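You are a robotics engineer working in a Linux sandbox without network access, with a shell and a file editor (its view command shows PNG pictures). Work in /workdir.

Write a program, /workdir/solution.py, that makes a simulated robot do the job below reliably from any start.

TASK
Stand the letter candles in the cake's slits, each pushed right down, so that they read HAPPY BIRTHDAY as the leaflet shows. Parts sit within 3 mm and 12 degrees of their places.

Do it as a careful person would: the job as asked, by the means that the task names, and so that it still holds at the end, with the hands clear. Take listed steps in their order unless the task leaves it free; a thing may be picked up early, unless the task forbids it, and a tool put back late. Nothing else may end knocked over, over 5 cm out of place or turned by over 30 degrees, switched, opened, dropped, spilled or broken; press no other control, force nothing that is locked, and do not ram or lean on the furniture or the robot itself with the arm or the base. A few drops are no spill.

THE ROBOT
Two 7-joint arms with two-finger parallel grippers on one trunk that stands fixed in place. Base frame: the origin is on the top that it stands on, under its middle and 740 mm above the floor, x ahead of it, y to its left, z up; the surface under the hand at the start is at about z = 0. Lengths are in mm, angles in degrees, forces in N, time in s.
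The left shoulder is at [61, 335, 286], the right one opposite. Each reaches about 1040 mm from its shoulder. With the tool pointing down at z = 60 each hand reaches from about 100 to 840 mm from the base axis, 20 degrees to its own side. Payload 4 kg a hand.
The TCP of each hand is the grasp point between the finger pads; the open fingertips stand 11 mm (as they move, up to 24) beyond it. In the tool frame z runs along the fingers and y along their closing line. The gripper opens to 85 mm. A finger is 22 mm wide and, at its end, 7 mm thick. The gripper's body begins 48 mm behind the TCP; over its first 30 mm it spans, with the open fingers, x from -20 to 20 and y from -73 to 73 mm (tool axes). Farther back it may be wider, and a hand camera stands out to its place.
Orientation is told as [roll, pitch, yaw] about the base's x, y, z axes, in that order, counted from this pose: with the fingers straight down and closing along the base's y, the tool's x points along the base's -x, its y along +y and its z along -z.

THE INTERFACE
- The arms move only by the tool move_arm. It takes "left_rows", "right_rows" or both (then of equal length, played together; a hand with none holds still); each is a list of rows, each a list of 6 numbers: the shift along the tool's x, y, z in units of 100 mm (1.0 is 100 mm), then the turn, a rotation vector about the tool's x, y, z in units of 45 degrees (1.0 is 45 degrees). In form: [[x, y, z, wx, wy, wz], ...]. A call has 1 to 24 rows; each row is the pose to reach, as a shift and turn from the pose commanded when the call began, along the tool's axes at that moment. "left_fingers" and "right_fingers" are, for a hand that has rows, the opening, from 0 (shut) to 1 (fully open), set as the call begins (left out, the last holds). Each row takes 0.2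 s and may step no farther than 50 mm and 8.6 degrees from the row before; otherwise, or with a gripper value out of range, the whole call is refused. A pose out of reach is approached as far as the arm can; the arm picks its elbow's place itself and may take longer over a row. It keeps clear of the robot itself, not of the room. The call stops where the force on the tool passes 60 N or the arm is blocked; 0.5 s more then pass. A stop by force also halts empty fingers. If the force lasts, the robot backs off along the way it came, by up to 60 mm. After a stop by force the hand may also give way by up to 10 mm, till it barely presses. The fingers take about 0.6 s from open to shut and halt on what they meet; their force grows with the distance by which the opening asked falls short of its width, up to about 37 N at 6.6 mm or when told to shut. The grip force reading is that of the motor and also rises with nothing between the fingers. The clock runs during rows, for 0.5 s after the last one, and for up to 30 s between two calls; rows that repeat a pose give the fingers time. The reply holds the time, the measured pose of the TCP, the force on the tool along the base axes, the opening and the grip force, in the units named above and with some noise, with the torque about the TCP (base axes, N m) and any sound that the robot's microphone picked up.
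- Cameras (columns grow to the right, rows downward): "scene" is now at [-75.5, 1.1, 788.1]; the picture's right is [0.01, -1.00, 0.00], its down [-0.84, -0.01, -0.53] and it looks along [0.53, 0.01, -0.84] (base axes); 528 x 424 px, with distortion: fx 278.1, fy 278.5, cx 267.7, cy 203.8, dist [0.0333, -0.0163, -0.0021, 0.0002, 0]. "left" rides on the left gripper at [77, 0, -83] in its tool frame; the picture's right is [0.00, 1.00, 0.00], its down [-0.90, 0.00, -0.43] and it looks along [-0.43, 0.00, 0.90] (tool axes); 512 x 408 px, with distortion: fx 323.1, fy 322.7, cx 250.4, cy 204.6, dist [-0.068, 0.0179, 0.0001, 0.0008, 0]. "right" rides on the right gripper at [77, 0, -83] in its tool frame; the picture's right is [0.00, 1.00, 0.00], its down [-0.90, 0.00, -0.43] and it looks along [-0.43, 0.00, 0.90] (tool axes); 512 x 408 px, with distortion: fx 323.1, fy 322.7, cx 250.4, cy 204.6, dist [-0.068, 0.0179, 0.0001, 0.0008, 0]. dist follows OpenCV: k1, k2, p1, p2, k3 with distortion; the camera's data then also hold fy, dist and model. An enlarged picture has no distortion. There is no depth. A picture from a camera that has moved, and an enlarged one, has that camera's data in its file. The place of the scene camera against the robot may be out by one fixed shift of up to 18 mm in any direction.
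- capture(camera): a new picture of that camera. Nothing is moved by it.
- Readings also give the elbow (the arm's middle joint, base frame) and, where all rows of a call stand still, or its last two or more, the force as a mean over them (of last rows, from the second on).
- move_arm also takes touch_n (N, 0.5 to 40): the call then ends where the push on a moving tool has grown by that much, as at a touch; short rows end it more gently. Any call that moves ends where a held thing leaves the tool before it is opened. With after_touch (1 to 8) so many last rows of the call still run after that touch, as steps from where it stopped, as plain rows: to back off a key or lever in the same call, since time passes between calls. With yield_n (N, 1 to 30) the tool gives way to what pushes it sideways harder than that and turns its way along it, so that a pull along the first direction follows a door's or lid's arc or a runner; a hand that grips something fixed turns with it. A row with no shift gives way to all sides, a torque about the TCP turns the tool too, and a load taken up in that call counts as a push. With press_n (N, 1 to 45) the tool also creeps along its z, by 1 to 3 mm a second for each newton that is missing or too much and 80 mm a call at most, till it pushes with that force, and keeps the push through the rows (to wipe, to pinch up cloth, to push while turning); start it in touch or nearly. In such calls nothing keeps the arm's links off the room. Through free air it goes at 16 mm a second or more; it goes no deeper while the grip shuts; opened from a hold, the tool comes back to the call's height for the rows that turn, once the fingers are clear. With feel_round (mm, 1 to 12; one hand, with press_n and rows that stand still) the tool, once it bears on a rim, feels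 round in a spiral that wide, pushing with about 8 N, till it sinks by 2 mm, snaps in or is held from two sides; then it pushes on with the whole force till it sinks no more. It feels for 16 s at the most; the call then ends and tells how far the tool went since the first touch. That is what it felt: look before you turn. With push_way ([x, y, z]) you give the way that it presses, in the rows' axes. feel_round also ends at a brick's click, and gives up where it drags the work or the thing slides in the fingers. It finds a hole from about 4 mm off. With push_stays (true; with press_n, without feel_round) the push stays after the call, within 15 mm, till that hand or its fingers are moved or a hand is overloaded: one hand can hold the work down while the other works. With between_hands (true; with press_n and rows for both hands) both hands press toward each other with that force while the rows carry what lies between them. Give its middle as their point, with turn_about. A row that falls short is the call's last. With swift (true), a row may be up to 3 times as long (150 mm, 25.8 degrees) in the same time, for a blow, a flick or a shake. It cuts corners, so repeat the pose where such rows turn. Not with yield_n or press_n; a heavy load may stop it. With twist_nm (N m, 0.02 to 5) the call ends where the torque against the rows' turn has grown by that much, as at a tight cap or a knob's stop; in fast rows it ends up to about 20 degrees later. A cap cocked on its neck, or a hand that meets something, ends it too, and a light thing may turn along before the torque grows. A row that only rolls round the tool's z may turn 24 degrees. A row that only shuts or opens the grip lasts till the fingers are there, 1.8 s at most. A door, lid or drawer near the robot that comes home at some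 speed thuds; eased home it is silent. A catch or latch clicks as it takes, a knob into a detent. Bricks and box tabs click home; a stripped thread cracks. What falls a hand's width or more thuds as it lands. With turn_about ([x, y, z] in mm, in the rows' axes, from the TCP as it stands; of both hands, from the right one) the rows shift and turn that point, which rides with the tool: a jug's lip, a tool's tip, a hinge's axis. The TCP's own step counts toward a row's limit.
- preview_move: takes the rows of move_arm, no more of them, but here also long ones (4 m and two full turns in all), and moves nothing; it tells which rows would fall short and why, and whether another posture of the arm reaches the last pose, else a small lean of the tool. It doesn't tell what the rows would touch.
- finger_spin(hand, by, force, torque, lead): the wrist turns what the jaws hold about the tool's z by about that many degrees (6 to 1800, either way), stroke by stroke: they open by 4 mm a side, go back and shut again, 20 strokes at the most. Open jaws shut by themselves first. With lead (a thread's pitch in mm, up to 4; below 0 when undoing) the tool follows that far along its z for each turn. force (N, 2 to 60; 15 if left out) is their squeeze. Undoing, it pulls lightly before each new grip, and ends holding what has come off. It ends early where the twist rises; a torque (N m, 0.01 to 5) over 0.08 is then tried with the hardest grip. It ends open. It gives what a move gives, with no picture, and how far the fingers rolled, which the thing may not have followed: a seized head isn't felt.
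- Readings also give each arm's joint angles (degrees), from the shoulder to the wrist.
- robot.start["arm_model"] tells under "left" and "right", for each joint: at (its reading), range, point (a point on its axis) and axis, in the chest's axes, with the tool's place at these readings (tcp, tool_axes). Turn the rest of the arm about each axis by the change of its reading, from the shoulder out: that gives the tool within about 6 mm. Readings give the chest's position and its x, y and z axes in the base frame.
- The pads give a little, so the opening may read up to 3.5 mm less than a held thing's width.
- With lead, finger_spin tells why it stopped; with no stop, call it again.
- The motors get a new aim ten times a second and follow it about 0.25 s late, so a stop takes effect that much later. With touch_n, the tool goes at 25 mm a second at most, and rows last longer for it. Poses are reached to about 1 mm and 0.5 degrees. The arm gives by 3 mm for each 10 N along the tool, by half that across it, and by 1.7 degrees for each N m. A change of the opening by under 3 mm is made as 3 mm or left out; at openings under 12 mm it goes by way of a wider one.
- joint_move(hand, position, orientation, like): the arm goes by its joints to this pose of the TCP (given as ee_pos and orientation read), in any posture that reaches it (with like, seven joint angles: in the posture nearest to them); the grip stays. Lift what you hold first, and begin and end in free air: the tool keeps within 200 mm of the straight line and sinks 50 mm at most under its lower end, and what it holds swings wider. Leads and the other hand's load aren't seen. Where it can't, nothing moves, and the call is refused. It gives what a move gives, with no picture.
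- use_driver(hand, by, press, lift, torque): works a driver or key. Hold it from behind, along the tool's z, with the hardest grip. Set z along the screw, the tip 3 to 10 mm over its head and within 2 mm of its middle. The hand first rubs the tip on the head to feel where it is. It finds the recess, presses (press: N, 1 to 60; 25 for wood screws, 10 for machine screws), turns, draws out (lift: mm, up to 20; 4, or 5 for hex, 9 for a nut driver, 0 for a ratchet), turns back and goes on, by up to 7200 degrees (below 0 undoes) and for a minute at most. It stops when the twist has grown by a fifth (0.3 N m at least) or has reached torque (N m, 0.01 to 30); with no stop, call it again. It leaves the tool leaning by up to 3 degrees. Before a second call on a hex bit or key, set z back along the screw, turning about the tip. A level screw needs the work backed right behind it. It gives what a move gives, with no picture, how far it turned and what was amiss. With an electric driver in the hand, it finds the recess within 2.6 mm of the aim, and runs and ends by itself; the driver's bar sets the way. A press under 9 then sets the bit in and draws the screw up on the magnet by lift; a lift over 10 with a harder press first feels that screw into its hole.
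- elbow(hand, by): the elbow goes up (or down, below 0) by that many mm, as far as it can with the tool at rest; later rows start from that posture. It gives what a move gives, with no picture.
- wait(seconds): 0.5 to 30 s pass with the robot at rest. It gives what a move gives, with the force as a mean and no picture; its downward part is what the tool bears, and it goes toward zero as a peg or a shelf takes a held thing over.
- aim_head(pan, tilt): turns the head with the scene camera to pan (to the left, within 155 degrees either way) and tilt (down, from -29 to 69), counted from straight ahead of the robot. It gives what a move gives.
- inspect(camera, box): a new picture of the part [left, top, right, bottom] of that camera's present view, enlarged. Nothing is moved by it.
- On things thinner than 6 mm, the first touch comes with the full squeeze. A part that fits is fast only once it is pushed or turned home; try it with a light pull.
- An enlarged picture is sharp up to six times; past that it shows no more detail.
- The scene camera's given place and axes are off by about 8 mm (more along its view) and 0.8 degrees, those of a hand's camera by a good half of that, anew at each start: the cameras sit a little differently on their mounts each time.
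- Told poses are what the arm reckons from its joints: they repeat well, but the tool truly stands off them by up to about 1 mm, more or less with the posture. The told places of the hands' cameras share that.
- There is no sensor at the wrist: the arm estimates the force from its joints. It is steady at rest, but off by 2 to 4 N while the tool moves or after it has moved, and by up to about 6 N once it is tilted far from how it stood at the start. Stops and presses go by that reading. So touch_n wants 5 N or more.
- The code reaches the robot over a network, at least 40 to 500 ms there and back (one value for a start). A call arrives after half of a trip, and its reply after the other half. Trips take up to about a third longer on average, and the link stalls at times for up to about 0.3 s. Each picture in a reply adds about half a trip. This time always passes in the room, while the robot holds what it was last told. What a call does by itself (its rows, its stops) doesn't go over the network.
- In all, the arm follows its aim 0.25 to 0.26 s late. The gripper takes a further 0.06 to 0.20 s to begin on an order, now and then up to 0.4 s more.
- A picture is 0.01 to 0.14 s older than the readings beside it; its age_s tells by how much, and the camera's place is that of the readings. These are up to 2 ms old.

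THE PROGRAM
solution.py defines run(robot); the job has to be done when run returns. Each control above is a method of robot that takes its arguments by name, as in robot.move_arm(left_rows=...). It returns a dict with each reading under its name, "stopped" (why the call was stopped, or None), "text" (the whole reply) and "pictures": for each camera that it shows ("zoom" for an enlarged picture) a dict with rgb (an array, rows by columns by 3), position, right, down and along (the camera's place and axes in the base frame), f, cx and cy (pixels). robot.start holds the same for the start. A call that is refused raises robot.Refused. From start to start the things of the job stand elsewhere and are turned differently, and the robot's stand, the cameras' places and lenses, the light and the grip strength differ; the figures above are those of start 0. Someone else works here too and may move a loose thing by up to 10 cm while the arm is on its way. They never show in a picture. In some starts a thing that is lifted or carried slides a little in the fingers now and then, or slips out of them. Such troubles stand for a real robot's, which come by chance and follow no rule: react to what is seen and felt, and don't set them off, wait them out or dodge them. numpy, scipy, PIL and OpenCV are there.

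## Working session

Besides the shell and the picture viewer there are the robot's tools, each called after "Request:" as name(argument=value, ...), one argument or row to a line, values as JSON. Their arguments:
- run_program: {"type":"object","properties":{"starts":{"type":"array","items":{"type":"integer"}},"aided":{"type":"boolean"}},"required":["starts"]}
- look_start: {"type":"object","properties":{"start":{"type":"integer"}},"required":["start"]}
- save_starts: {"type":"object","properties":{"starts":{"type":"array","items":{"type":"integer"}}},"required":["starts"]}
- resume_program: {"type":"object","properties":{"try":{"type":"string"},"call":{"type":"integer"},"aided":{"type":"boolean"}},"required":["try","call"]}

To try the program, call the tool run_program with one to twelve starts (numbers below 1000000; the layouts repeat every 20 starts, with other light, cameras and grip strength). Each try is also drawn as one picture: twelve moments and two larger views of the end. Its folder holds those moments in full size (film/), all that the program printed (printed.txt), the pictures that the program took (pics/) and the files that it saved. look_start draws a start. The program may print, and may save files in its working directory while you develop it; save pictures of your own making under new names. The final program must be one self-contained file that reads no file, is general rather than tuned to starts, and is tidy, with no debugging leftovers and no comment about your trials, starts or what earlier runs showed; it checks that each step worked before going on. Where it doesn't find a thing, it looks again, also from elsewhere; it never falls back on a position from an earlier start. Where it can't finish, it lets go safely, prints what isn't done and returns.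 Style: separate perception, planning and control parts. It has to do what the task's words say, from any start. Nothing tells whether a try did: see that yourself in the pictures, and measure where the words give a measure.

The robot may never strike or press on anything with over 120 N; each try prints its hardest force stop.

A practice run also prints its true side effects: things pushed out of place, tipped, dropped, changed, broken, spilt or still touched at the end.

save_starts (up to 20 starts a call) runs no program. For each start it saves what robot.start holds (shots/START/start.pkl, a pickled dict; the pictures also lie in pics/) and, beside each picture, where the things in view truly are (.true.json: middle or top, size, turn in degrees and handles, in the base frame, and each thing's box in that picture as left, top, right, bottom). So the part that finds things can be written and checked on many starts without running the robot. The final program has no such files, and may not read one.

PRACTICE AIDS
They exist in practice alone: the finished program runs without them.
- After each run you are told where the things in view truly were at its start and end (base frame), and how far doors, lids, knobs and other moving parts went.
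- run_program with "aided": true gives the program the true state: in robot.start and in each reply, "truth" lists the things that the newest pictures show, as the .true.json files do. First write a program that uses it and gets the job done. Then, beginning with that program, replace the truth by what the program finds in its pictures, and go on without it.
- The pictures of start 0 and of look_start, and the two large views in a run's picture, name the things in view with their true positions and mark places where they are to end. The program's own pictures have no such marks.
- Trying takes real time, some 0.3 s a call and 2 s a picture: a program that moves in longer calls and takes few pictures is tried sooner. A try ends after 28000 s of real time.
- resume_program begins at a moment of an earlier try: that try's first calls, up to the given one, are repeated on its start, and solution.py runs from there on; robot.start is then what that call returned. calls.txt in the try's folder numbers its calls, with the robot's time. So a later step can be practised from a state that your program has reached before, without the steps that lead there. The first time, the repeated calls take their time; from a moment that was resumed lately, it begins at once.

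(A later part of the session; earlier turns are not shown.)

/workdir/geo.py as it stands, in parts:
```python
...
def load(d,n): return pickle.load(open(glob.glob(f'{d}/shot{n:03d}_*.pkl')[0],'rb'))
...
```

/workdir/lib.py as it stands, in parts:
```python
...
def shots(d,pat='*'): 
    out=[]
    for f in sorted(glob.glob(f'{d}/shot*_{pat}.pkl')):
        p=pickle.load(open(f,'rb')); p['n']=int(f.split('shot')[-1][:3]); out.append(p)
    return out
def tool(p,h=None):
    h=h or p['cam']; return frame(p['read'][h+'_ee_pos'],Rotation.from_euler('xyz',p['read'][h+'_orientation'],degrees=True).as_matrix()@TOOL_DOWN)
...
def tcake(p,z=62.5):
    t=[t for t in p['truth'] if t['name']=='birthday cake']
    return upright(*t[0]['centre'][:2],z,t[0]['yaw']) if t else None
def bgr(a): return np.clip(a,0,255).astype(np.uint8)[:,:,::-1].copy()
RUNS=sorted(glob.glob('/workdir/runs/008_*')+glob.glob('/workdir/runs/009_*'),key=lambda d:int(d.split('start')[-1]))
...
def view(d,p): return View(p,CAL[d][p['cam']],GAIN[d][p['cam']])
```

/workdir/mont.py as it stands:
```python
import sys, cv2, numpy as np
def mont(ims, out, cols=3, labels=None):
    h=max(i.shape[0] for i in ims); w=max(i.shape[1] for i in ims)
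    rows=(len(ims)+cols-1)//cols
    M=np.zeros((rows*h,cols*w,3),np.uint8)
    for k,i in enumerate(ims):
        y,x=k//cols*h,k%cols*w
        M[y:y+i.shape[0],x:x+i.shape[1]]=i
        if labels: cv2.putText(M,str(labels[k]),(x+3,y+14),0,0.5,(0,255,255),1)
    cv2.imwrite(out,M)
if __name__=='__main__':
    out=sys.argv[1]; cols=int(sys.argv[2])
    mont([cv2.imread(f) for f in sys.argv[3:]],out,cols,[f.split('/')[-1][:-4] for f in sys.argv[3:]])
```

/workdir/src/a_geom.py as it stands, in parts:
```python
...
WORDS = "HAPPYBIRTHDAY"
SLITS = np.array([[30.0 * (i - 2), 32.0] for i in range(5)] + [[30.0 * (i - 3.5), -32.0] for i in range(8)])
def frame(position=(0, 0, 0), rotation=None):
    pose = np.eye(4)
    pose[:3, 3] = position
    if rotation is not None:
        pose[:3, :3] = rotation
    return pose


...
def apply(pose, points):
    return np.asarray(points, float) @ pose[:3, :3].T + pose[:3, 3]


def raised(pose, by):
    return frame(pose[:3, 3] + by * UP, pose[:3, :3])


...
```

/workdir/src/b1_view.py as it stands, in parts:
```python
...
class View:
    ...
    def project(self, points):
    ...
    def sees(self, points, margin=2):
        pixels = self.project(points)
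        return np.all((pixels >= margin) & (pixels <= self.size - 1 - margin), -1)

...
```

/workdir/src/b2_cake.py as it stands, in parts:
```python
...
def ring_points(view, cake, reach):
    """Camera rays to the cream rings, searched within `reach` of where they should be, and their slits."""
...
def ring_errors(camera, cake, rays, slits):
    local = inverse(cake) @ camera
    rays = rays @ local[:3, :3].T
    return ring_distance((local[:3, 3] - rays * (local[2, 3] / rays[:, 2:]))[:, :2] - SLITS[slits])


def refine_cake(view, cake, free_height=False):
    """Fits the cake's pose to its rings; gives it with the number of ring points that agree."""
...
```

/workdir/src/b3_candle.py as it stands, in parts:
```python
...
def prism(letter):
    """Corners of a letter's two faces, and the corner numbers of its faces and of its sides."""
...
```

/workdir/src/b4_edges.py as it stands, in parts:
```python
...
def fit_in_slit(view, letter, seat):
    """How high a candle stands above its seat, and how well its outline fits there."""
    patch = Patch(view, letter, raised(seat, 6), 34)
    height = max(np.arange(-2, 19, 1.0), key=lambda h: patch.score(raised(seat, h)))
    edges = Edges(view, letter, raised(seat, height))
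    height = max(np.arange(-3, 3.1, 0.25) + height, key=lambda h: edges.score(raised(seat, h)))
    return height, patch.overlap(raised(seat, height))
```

```bash
cd /workdir && cat > t17.py <<'E'
from lib import *
def ring_count(v,c):
    rays,slits=ring_points(v,c,1.0)
    return np.bincount(slits[np.abs(ring_errors(v.pose,c,rays,slits))<0.4],minlength=13)
ims=[];lab=[]
for d in RUNS:
    c0=tcake(shots(d,'end')[0])
    for p,pe in zip(shots(d,'D?'),shots(d,'E?')):
        v=view(d,p); T=tool(p); L=p['tag'][1]
        ks=[k for k in range(13) if WORDS[k]==L]
        k=min(ks,key=lambda k:np.linalg.norm(apply(c0,(*SLITS[k],0))[:2]-apply(T,(0,0,13))[:2]))
        c,n=refine_cake(v,c0); cnt=ring_count(v,c)
        if cnt[k]<8 or n<45:
            ve=view(d,pe); ce,ne=refine_cake(ve,c); ke=ring_count(ve,ce)[k]
            print(d[-7:],k,n,cnt,'E',ne,ke)
            im=bgr(v.rgb); u=v.project(apply(c,(*SLITS[k],0))).astype(int); cv2.circle(im,tuple(u),3,(0,255,0),-1)
            ims.append(im);lab.append(f"{d[-3:]} {k} {n} {cnt[k]}")
d=[d for d in RUNS if d.endswith('34')][0]; ims=ims[:11]+[cv2.resize(bgr(view(d,shots(d,'end')[0]).rgb),(512,408))]; lab=lab[:11]+['end34']
mont(ims,'my/a.png',4,lab)
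E
python t17.py; grep -h -i "touch\|grown" runs/00[89]*/log.txt | cut -c1-60 | head -3;  grep -h "EVENT" runs/00[89]*/printed.txt | cut -c1-150 | head -40
```

```text
_start3 5 39 [ 7  0  0  0  0  7  0  4 21  0  0  0  0] E 14 3
_start3 9 97 [ 0  3 11 10 15  0  0 10  1  0  0 24 24] E 101 0
_start3 12 42 [ 0  0  0  0 17  0  0  0  0  9  7  0  9] E 27 5
_start5 5 31 [ 5  0  0  0  0  0  0  2 24  0  0  0  0] E 15 0
_start5 8 147 [ 0  7 10 10 17 12 14  1  0 24  4 24 24] E 142 0
_start5 9 99 [ 0  0 12 10 15  0 11  3  0  0  0 24 24] E 103 0
_start5 12 34 [ 0  0  0  0 11  0  0  0  0 13  5  0  5] E 20 0
start28 12 100 [ 8  8 14 15 15  1  3  6 10 11  1  8  0] E 98 0
start30 12 18 [0 0 0 0 2 0 0 0 0 8 4 4 0] E 13 0
start33 5 33 [ 4  0  0  0  0  0  2  3 24  0  0  0  0] E 19 0
start33 9 102 [ 0  2 11 10 15  0  7  7  0  0  1 24 24] E 107 0
start33 12 34 [ 0  0  0  0 12  0  0  0  0 10  5  0  7] E 24 3
start36 5 42 [ 7  1  0  0  0 18 12  4  0  0  0  0  0] E 42 16
EVENT 192 move stopped in row 8 (right hand): the force on the tool changed by as much as was asked; the commanded pose now lies on the row's line, as
EVENT slide 72 [ 3.5  0.7 27.5] [ 5.9  0.6 27.4] 0
EVENT 77 move_ stopped in row 6 (right hand): the force on the tool changed by as much as was asked; the commanded pose now lies on the row's line, as
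EVENT slide 89 [ 2.8  0.2 26.9] [ 4.5 -0.4 27. ] 0
EVENT 94 move_ stopped in row 7 (right hand): the force on the tool changed by as much as was asked; the commanded pose now lies on the row's line, as
EVENT 112 move stopped in row 6 (right hand): the force on the tool changed by as much as was asked; the commanded pose now lies on the row's line, as
EVENT 267 move stopped in row 7 (left hand): the force on the tool changed by as much as was asked; the commanded pose now lies on the row's line, as 
EVENT slide 283 [ 3.4  0.4 27.3] [ 4.9 -1.  26.4] 12
EVENT 289 move stopped in row 7 (right hand): the force on the tool changed by as much as was asked; the commanded pose now lies on the row's line, as
EVENT slide 87 [-0.9 -0.2 26.7] [-2.7  0.4 26. ] 0
EVENT 251 move stopped in row 8 (left hand): the force on the tool changed by as much as was asked; the commanded pose now lies on the row's line, as 
EVENT 270 move stopped in row 8 (left hand): the force on the tool changed by as much as was asked; the commanded pose now lies on the row's line, as 
EVENT slide 178 [-4.4  1.1 27. ] [-5.5  0.3 28.7] 1
EVENT slide 237 [-2.6  1.2 27.6] [-2.1 -0.3 26.5] 0
EVENT 277 move stopped in row 8 (right hand): the force on the tool changed by as much as was asked; the commanded pose now lies on the row's line, as
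EVENT 166 move stopped in row 8 (right hand): the force on the tool changed by as much as was asked; the commanded pose now lies on the row's line, as
EVENT 251 move stopped in row 6 (left hand): the force on the tool changed by as much as was asked; the commanded pose now lies on the row's line, as 
EVENT slide 279 [-0.2 -0.3 26.3] [ 0.1  0.2 28.8] 0
```

View /workdir/my/a.png

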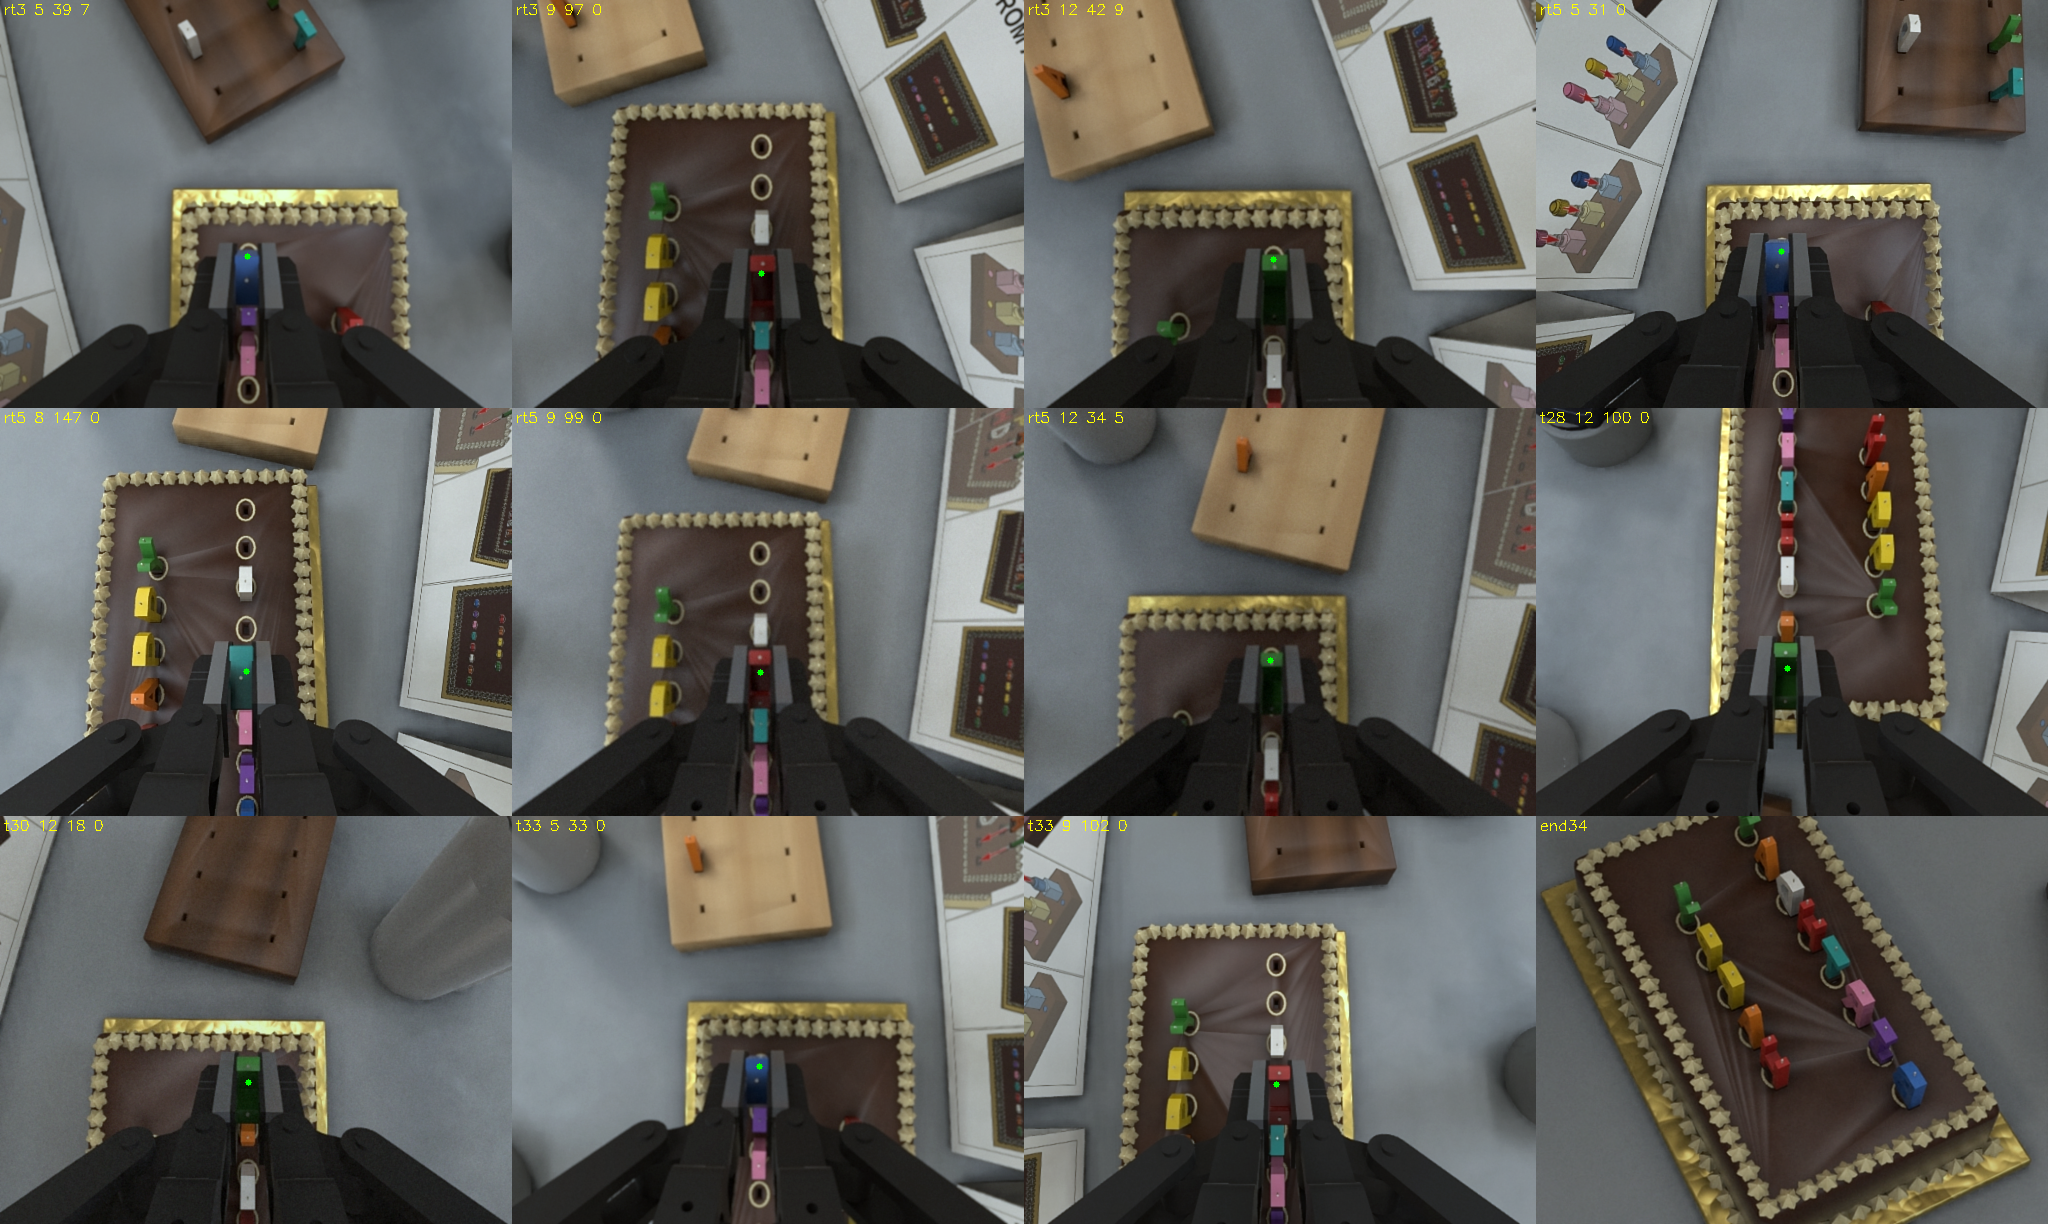

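```bash
cd /workdir && cat > t18.py <<'E'
from lib import *
R=[]
for d in RUNS:
    c0=tcake(shots(d,'end')[0])
    for pd,p in zip(shots(d,'D?'),shots(d,'F?')):
        v=view(d,p); T=tool(p); L=p['tag'][1]
        ks=[k for k in range(13) if WORDS[k]==L]
        k=min(ks,key=lambda k:np.linalg.norm(apply(c0,(*SLITS[k],0))[:2]-apply(T,(0,0,13))[:2]))
        c,n=refine_cake(view(d,pd),c0); s=c@frame((*SLITS[k],1.1))
        if not v.sees(apply(s,prism(L)[0]),4).all(): continue
        h,q=fit_in_slit(v,L,s); h2,q2=fit_in_slit(v,L,raised(s,-6))
        lean=np.degrees(np.arcsin(T[2,0]))
        R.append((h,q,h2,lean))
        if abs(h)>1.6 or q<0.65: print(d[-7:],k,L,h,round(q,2),h2,round(lean))
R=np.array(R); print(len(R),np.percentile(R,[0,2,50,98,100],axis=0))
E
python t18.py
```

```text
_start3 11 A 0.5 0.65 6.5 -15
start31 3 P 2.75 0.88 6.25 -10
start32 5 B 3.5 0.85 9.5 10
start32 11 A 1.75 0.88 7.75 5
start33 3 P 4.5 0.8 10.5 -15
start34 5 B 2.25 0.8 8.25 -10
start34 9 H 0.75 0.46 6.75 -15
69 [[ -1.5    0.46  -2.   -15.2 ]
 [ -0.5    0.66   0.5  -15.1 ]
 [  0.5    0.87   6.5   -5.  ]
 [  3.23   0.97   9.05  10.06]
 [  4.5    0.99  10.5   15.  ]]
```

```bash
cd /workdir && cat t5.py t6.py t9.py t10.py | head -120; python - <<'E'
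import pickle,glob
s=pickle.load(open('/workdir/shots/0/start.pkl','rb')); print(s.keys()); print({k:(v if not hasattr(v,'shape') else v.shape) for k,v in s['pictures']['left'].items()})
for f in sorted(glob.glob('/workdir/runs/009_start28/shot*'))[1:26:3]:
    p=pickle.load(open(f,'rb')); print(f[-14:],p['box'],p['rgb'].shape,p['f'],p['cx'],p['cy'])
E
sed -n 40,75p runs/009_start28/log.txt | cut -c1-260
```

```text
from lib import *
import time
CAL={}
def carrier(p): return np.eye(3) if p['cam']=='scene' else tool(p)[:3,:3]
for d in RUNS:
    t0=time.time()
    p=shots(d,'zoomfull')[0]; T=tcake(p); v=View(p)
    s,c=match_cake(v,[upright(330,0,CAKE_TOP,a) for a in range(0,180,5)],360,4.0)
    z=View(shots(d,'cake')[0]); c2,n=find_cake(z,c,30,(-4,0,4,176,180,184),36)
    out=f"{d[-7:]} coarse {s:.2f} {np.round(c[:2,3]-T[:2,3])} fine n={n} {np.round(c2[:3,3]-T[:3,3])} {wrap(yaw_of(c2)-yaw_of(T)):.1f}"
    guess=upright(*z.locate(z.project(c2[:3,3]),CAKE_TOP),yaw_of(c2))
    cal={}
    for h in SIDE:
        V=[View(p) for p in shots(d,'cal') if p['cam']==h]
        F=[find_cake(v,guess,50,(0,),21) for v in V]
        M,c,e=calibrate(V,[f[0] for f in F],guess,5,False); cal[h]=M
        out+=f"\n    {h} {[f[1] for f in F]} {untwist(M)} {np.round(c[:2,3]-T[:2,3],1)} {wrap(yaw_of(c)-yaw_of(T)):.1f} e={e:.2f}"
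    M,_,e=calibrate([z],[c2],c,14,True); cal['scene']=M
    print(out,'\n    scene',untwist(M),round(e,2),round(time.time()-t0,1),'s'); CAL[d]=cal
pickle.dump(CAL,open('my/CAL.pkl','wb'))

for d in RUNS:
    p=shots(d,'end')[0]; T=tcake(p); z=View(p,CAL[d]['scene']); t0=time.time()
    c2,n=find_cake(z,T@upright(10,5,0,182),30,(-4,0,4,176,180,184),36)
    print(d[-7:],f"end n={n} {np.round(c2[:3,3]-T[:3,3],1)} {wrap(yaw_of(c2)-yaw_of(T)):.1f}",end=' ')
    for tag in 'DE':
        r=[]
        for p in shots(d,tag+'?'):
            T=tcake(p); 
            if T is None: continue
            v=View(p,CAL[d][p['cam']]); c,n=refine_cake(v,T); s,c3=match_cake(v,[T],100,2.0); r.append((n,np.linalg.norm(c[:2,3]-T[:2,3]),s,np.linalg.norm(c3[:2,3]-T[:2,3])))
        r=np.array(r); print('|',tag,'min n',int(r[:,0].min()),'max err',r[:,1].max().round(1),'ncc',r[:,2].min().round(2),'alias',int((r[:,3]>4).sum()),end=' ')
    print()
from lib import *
rows=[]
for d in RUNS:
    cream={};mat={}
    for cam in ('scene','left','right'):
        cs=[];ms=[]
        for p in shots(d,'cake')+shots(d,'cal'):
            if p['cam']!=cam: continue
            v=View(p,CAL[d][cam]); c,_=refine_cake(v,tcake(p))
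            g=plane_grid(c,*CAKE_SIZE,1.0); im=v.sample(v.rgb,g); m=(cake_template(1.0)>=1)&v.sees(g)&(np.abs(apply(inverse(c),g)[...,:2])>CAKE_SIZE/2-10).any(-1)
            px=im[m]; px=px[px[:,1]>np.median(px[:,1])]; cs.append(px)
            g=plane_grid(upright(*c[:2,3],0,0),600,600,4.0); im=v.sample(v.rgb,g)[v.sees(g)]; im=im[(im.min(1)>50)&(im.min(1)>0.68*im.max(1))]; ms.append(im)
        cream[cam]=np.median(np.concatenate(cs),0); mat[cam]=np.median(np.concatenate(ms),0)
    print(d[-7:],*[f"{c[0]} cream {cream[c]/cream[c][1]} {cream[c][1]:.0f} mat {mat[c]/mat[c][1]} {mat[c][1]:.0f}|" for c in cream])
    for p in shots(d,'zoom')+shots(d,'[ABF]?')+shots(d,'end'):
        v=View(p,CAL[d][p['cam']])
        for L,pose in tcandles(p):
            if p['cam']!='scene' and (L!=p['tag'][1] or np.linalg.norm(apply(inverse(tool(p)),pose[:3,3])[1])>10): continue
            if not v.sees(apply(pose,prism(L)[0])).all(): continue
            m=silhouette(v.project(apply(pose,prism(L)[0])),L,v.rgb.shape[:2]); k=int(np.sqrt(m.sum())/9)+1
            inner=cv2.erode(m,np.ones((2*k+1,)*2,np.uint8))>0; outer=(cv2.dilate(m,np.ones((10*k+1,)*2,np.uint8))>0)&(cv2.dilate(m,np.ones((4*k+1,)*2,np.uint8))==0)
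            for name,mm in ((L,inner),('bg',outer)):
                px=v.rgb[mm]
                if len(px): 
                    for q in px[np.random.randint(len(px),size=12)]: rows.append((name,p['tag'][0],*q,*cream[p['cam']],*mat[p['cam']]))
pickle.dump(rows,open('my/col.pkl','wb'))
from lib import *
import lib
exec(src.replace("blocks.append(pose)","blocks.append(pose); print(round(_,2),end=' ')"))
ims=[]
for d in RUNS:
    p=shots(d,'zoomfull')[0]; B=find_blocks(view(d,p),tcake(p)); print(d[-7:])
    if d[-2:] in ('t5','t6'):
        for b in B[:2]:
            V=[view(d,p) for p in shots(d,'block')+shots(d,'zoom')]; g=plane_grid(b,170,120,10)
            v=max(V,key=lambda v:v.sees(g).mean()); im=bgr(v.rgb)
            for c in find_standing(v,b):
                m=silhouette(v.project(apply(c.pose,prism(c.letter)[0])),c.letter,v.rgb.shape[:2]); cv2.drawContours(im,cv2.findContours(m,cv2.RETR_LIST,cv2.CHAIN_APPROX_NONE)[0],-1,(255,255,0)); print(c.letter,round(c.quality,2),round(yaw_of(c.pose)),end='; ')
            print(); ims.append(im)
mont(ims,'my/a.png',2)
from lib import *
from collections import defaultdict
for tag in ('block','zoom'):
    R=defaultdict(list)
    for d in RUNS:
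        for p in shots(d,tag):
            v=view(d,p)
            for L,c in tcandles(p):
                if L in 'PBRD' and v.sees(apply(c,prism(L)[0]),8).all():
                    pa=Patch(v,L,c,32); s=[max(climb(pa.score,c@upright(x,0,0,w),ON_A_TOP[:2])[0] for x in (-2,2)) for w in (0,180)]
                    R[L].append((s[0]-s[1])/s[0])
    for L in R: print(tag,L,np.round(np.sort(R[L]),2))
for tag in 'ABF':
    R=defaultdict(list)
    for d in RUNS:
        for p in shots(d,tag+'?'):
            v=view(d,p); L=p['tag'][1]; T=tool(p)
            cs=[c for l,c in tcandles(p) if l==L]
            if not cs: continue
            c=min(cs,key=lambda c:np.linalg.norm(c[:2,3]-T[:2,3])); c[2,3]=BLOCK_TOP if tag!='F' else 63.6
            if tag=='F':
                ck,n=refine_cake(v,tcake(p) if tcake(p) is not None else tcake(shots(d,'end')[0])); 
                k=np.linalg.norm(SLITS-apply(inverse(ck),c[:3,3])[:2],axis=1).argmin()
                if n<15: continue
                c=ck@frame((*SLITS[k],1.1))
            g=c@upright(*np.random.uniform(-3,3,2),0,np.random.uniform(-3,3))
            f,q=fit_standing(v,L,g,6); e=inverse(c)@f; s=np.sign(apply(inverse(c),v.pose[:3,3])[0])
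            R[L].append((s*e[0,3],s*e[1,3],wrap(yaw_of(e)),q))
    for L in R: a=np.array(R[L]); print(tag,L,len(a),'mean',a.mean(0),'sd',a.std(0),'maxabs',np.abs(a[:,:3]).max(0),'minq',a[:,3].min().round(2))
dict_keys(['stopped', 'text', 'time', 'left_ee_pos', 'left_orientation', 'left_contact_force', 'left_moment', 'left_finger_gap', 'left_finger_force', 'left_joint angles', 'left_elbow', 'right_ee_pos', 'right_orientation', 'right_contact_force', 'right_moment', 'right_finger_gap', 'right_finger_force', 'right_joint angles', 'right_elbow', 'chest position', 'chest axes', 'head pan, tilt', 'pictures', 'arm_model'])
{'position': (3,), 'right': (3,), 'down': (3,), 'along': (3,), 'f': 323.1, 'cx': 250.4, 'cy': 204.6, 'fy': 322.7, 'dist': (5,), 'model': 'radial', 'age_s': 0.023, 'rgb': (408, 512, 3)}
2_zoomfull.pkl None (424, 528, 3) 228.9 267.7 203.8
ot005_zoom.pkl [296, 129, 436, 232] (425, 528, 3) 876.1 -107.9 300.5
hot008_cal.pkl None (408, 512, 3) 323.1 250.4 204.6
hot011_cal.pkl None (408, 512, 3) 323.1 250.4 204.6
hot014_cal.pkl None (408, 512, 3) 323.1 250.4 204.6
shot017_BA.pkl [170, 130, 330, 258] (410, 512, 3) 1025.1 257.4 238.9
shot020_EA.pkl None (408, 512, 3) 323.1 250.4 204.6
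shot023_BH.pkl [170, 130, 330, 258] (410, 512, 3) 1025.1 257.4 238.9
shot026_EH.pkl None (408, 512, 3) 323.1 250.4 204.6
40 move_arm right t=69.2 [281.2, -120.9, 180.4] [0.2, 0.0, -129.8] J[43, 10, 0, 122, 0, 48, 6] F[-0.9, 0.8, -0.7] g=26.4,0.1 
41 joint_move right t=75.1 [241.2, -60.6, 199.6] [-0.2, 0.2, 140.0] J[56, 10, 0, 117, 0, 52, -96] F[1.3, -0.6, 0.6] g=26.4,0.1 
42 move_arm right t=75.9 [241.3, -60.6, 199.5] [-0.1, 0.2, 140.1] J[56, 10, 0, 117, 0, 52, -96] F[1.1, -0.7, 0.5] g=26.4,0.1 
  shot 15 cal
44 joint_move right t=80.7 [349.6, -344.5, 214.5] [0.1, 0.0, 159.8] J[-2, 4, 2, 121, 0, 55, -17] F[-0.5, 1.9, 0.0] g=26.4,0.1 
45 joint_move right t=85.4 [224.6, -625.5, 230.0] [-0.2, 0.1, 179.7] J[-62, 9, -1, 111, 0, 59, 61] F[0.8, 1.7, -0.8] g=26.4,0.1 
== plan 1 A 6.1 right 1 15 [ 273. -451.   28.] [256.  -73.   63.6] -73.0
46 joint_move right t=91.2 [273.0, -454.2, 179.9] [0.1, -14.8, 93.2] J[-40, 10, 3, 124, -12, 57, -35] F[-0.7, -2.2, -0.5] g=26.4,0.1 
  shot 16 AA
48 move_arm right t=92.2 [273.3, -454.1, 99.4] [0.0, -15.1, 93.0] J[-44, 22, -1, 131, -16, 40, -30] F[-1.8, 0.5, 1.4] g=26.4,0.0 
  shot 17 BA
50 move_arm right t=94.4 [272.9, -454.3, 61.1] [0.0, -15.0, 93.0] J[-45, 28, -2, 133, -18, 31, -27] F[1.0, 1.3, 3.9] g=26.4,0.0 
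51 move_arm right t=95.6 [273.2, -454.4, 61.3] [-0.1, -15.0, 93.0] J[-45, 28, -2, 133, -18, 31, -27] F[1.9, 1.1, 3.7] g=7.9,33.7  | inhand [ 3.7  1.1 27.3] yaw -87.0 tilt 1 c [272.0, -451.0, 34.0]
52 move_arm right t=97.0 [273.0, -453.9, 180.0] [-0.1, -14.9, 93.0] J[-42, 10, 2, 125, -13, 57, -35] F[0.4, -0.1, 1.7] g=7.9,33.6  | inhand [ 4.1  0.9 26.8] yaw -87.0 tilt 1 c [272.0, -451.0, 153.0]
53 joint_move right t=101.4 [278.6, -38.2, 179.8] [-0.2, -15.1, 106.9] J[40, 13, -2, 121, -20, 41, -100] F[1.4, 0.5, -0.1] g=7.9,33.4  | inhand [ 5.   0.  27.4] yaw -73.0 tilt 1 c [278.0, -36.0, 152.0]
  shot 18 DA
55 move_arm right t=102.5 [279.3, -38.8, 132.0] [0.0, -15.0, 106.9] J[38, 19, -4, 124, -24, 32, -95] F[-0.5, 1.6, 2.3] g=7.9,33.8  | inhand [ 5.2  0.7 27.6] yaw -73.0 tilt 0 c [278.0, -37.0, 104.0]
  shot 19 CA
  shot 20 EA
58 move_arm right t=104.8 [279.0, -37.9, 97.3] [-0.1, -15.3, 106.9] J[36, 24, -6, 127, -27, 25, -91] F[-0.6, 4.6, 4.6] g=7.9,33.7  | inhand [ 5.2  0.5 26.9] yaw -73.0 tilt 0 c [278.0, -36.0, 70.0]
59 move_arm right t=106.4 [279.0, -38.1, 97.2] [-0.1, -15.3, 106.9] J[36, 24, -6, 127, -27, 25, -90] F[-0.4, 2.4, 2.7] g=22.4,0.1 
60 move_arm right t=107.2 [278.7, -38.3, 134.4] [0.1, -15.0, 106.8] J[39, 19, -3, 124, -24, 33, -96] F[-1.8, 0.5, -2.8] g=22.4,0.0 
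  shot 21 FA
== plan 0 H 4.9 right -1 -5 [288. 293.  28.] [256.  -74.   63.6] -73.0
62 move_arm right t=108.1 [278.1, -38.0, 179.5] [0.0, -14.9, 106.8] J[40, 13, -1, 120, -20, 42, -100] F[0.8, 0.0, -0.7] g=22.4,0.0 
63 joint_move right t=115.0 [287.8, 292.2, 180.1] [0.1, 4.9, -89.9] J[69, 51, 0, 50, -2, 74, 22] F[0.3, -1.6, 0.8] g=22.4,0.1 
  shot 22 AH
65 move_arm right t=116.0 [288.1, 292.3, 99.3] [0.1, 5.0, -89.9] J[69, 55, 0, 57, -2, 63, 22] F[-1.9, 0.6, -0.3] g=26.4,0.0 
  shot 23 BH
67 move_arm right t=118.2 [287.8, 291.4, 59.4] [0.0, 4.9, -89.9] J[69, 58, 0, 59, -2, 59, 22] F[0.2, 1.8, 2.9] g=26.4,0.0 
68 move_arm right t=119.4 [288.0, 291.4, 60.7] [0.1, 4.9, -89.9] J[69, 58, 0, 59, -2, 59, 22] F[-1.4, 1.5, 1.3] g=7.9,34.0  | inhand [-0.7 -0.  26.7] yaw -90.0 tilt 0 c [288.0, 293.0, 34.0]
69 move_arm right t=120.9 [288.2, 291.6, 180.7] [0.1, 4.9, -89.9] J[69, 51, -1, 50, -1, 74, 21] F[1.0, -0.8, 2.0] g=7.9,34.5  | inhand [ 0.1  0.8 26.8] yaw -90.0 tilt 0 c [289.0, 294.0, 154.0]
70 joint_move right t=124.4 [269.0, -8.9, 179.6] [-0.1, 5.0, -73.1] J[51, 17, -3, 112, -4, 48, 56] F[0.9, 2.7, 1.6] g=7.9,34.2  | inhand [-0.2 -0.4 26.7] yaw -73.0 tilt 0 c [268.0, -7.0, 153.0]
  shot 24 DH
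72 move_arm right t=125.5 [269.2, -9.0, 131.3] [-0.1, 5.0, -73.1] J[51, 22, -4, 116, -4, 39, 56] F[-0.1, -0.9, 1.3] g=7.9,33.5  | inhand [-0.  -0.5 26.4] yaw -73.0 tilt 0 c [268.0, -7.0, 105.0]
  shot 25 CH
```

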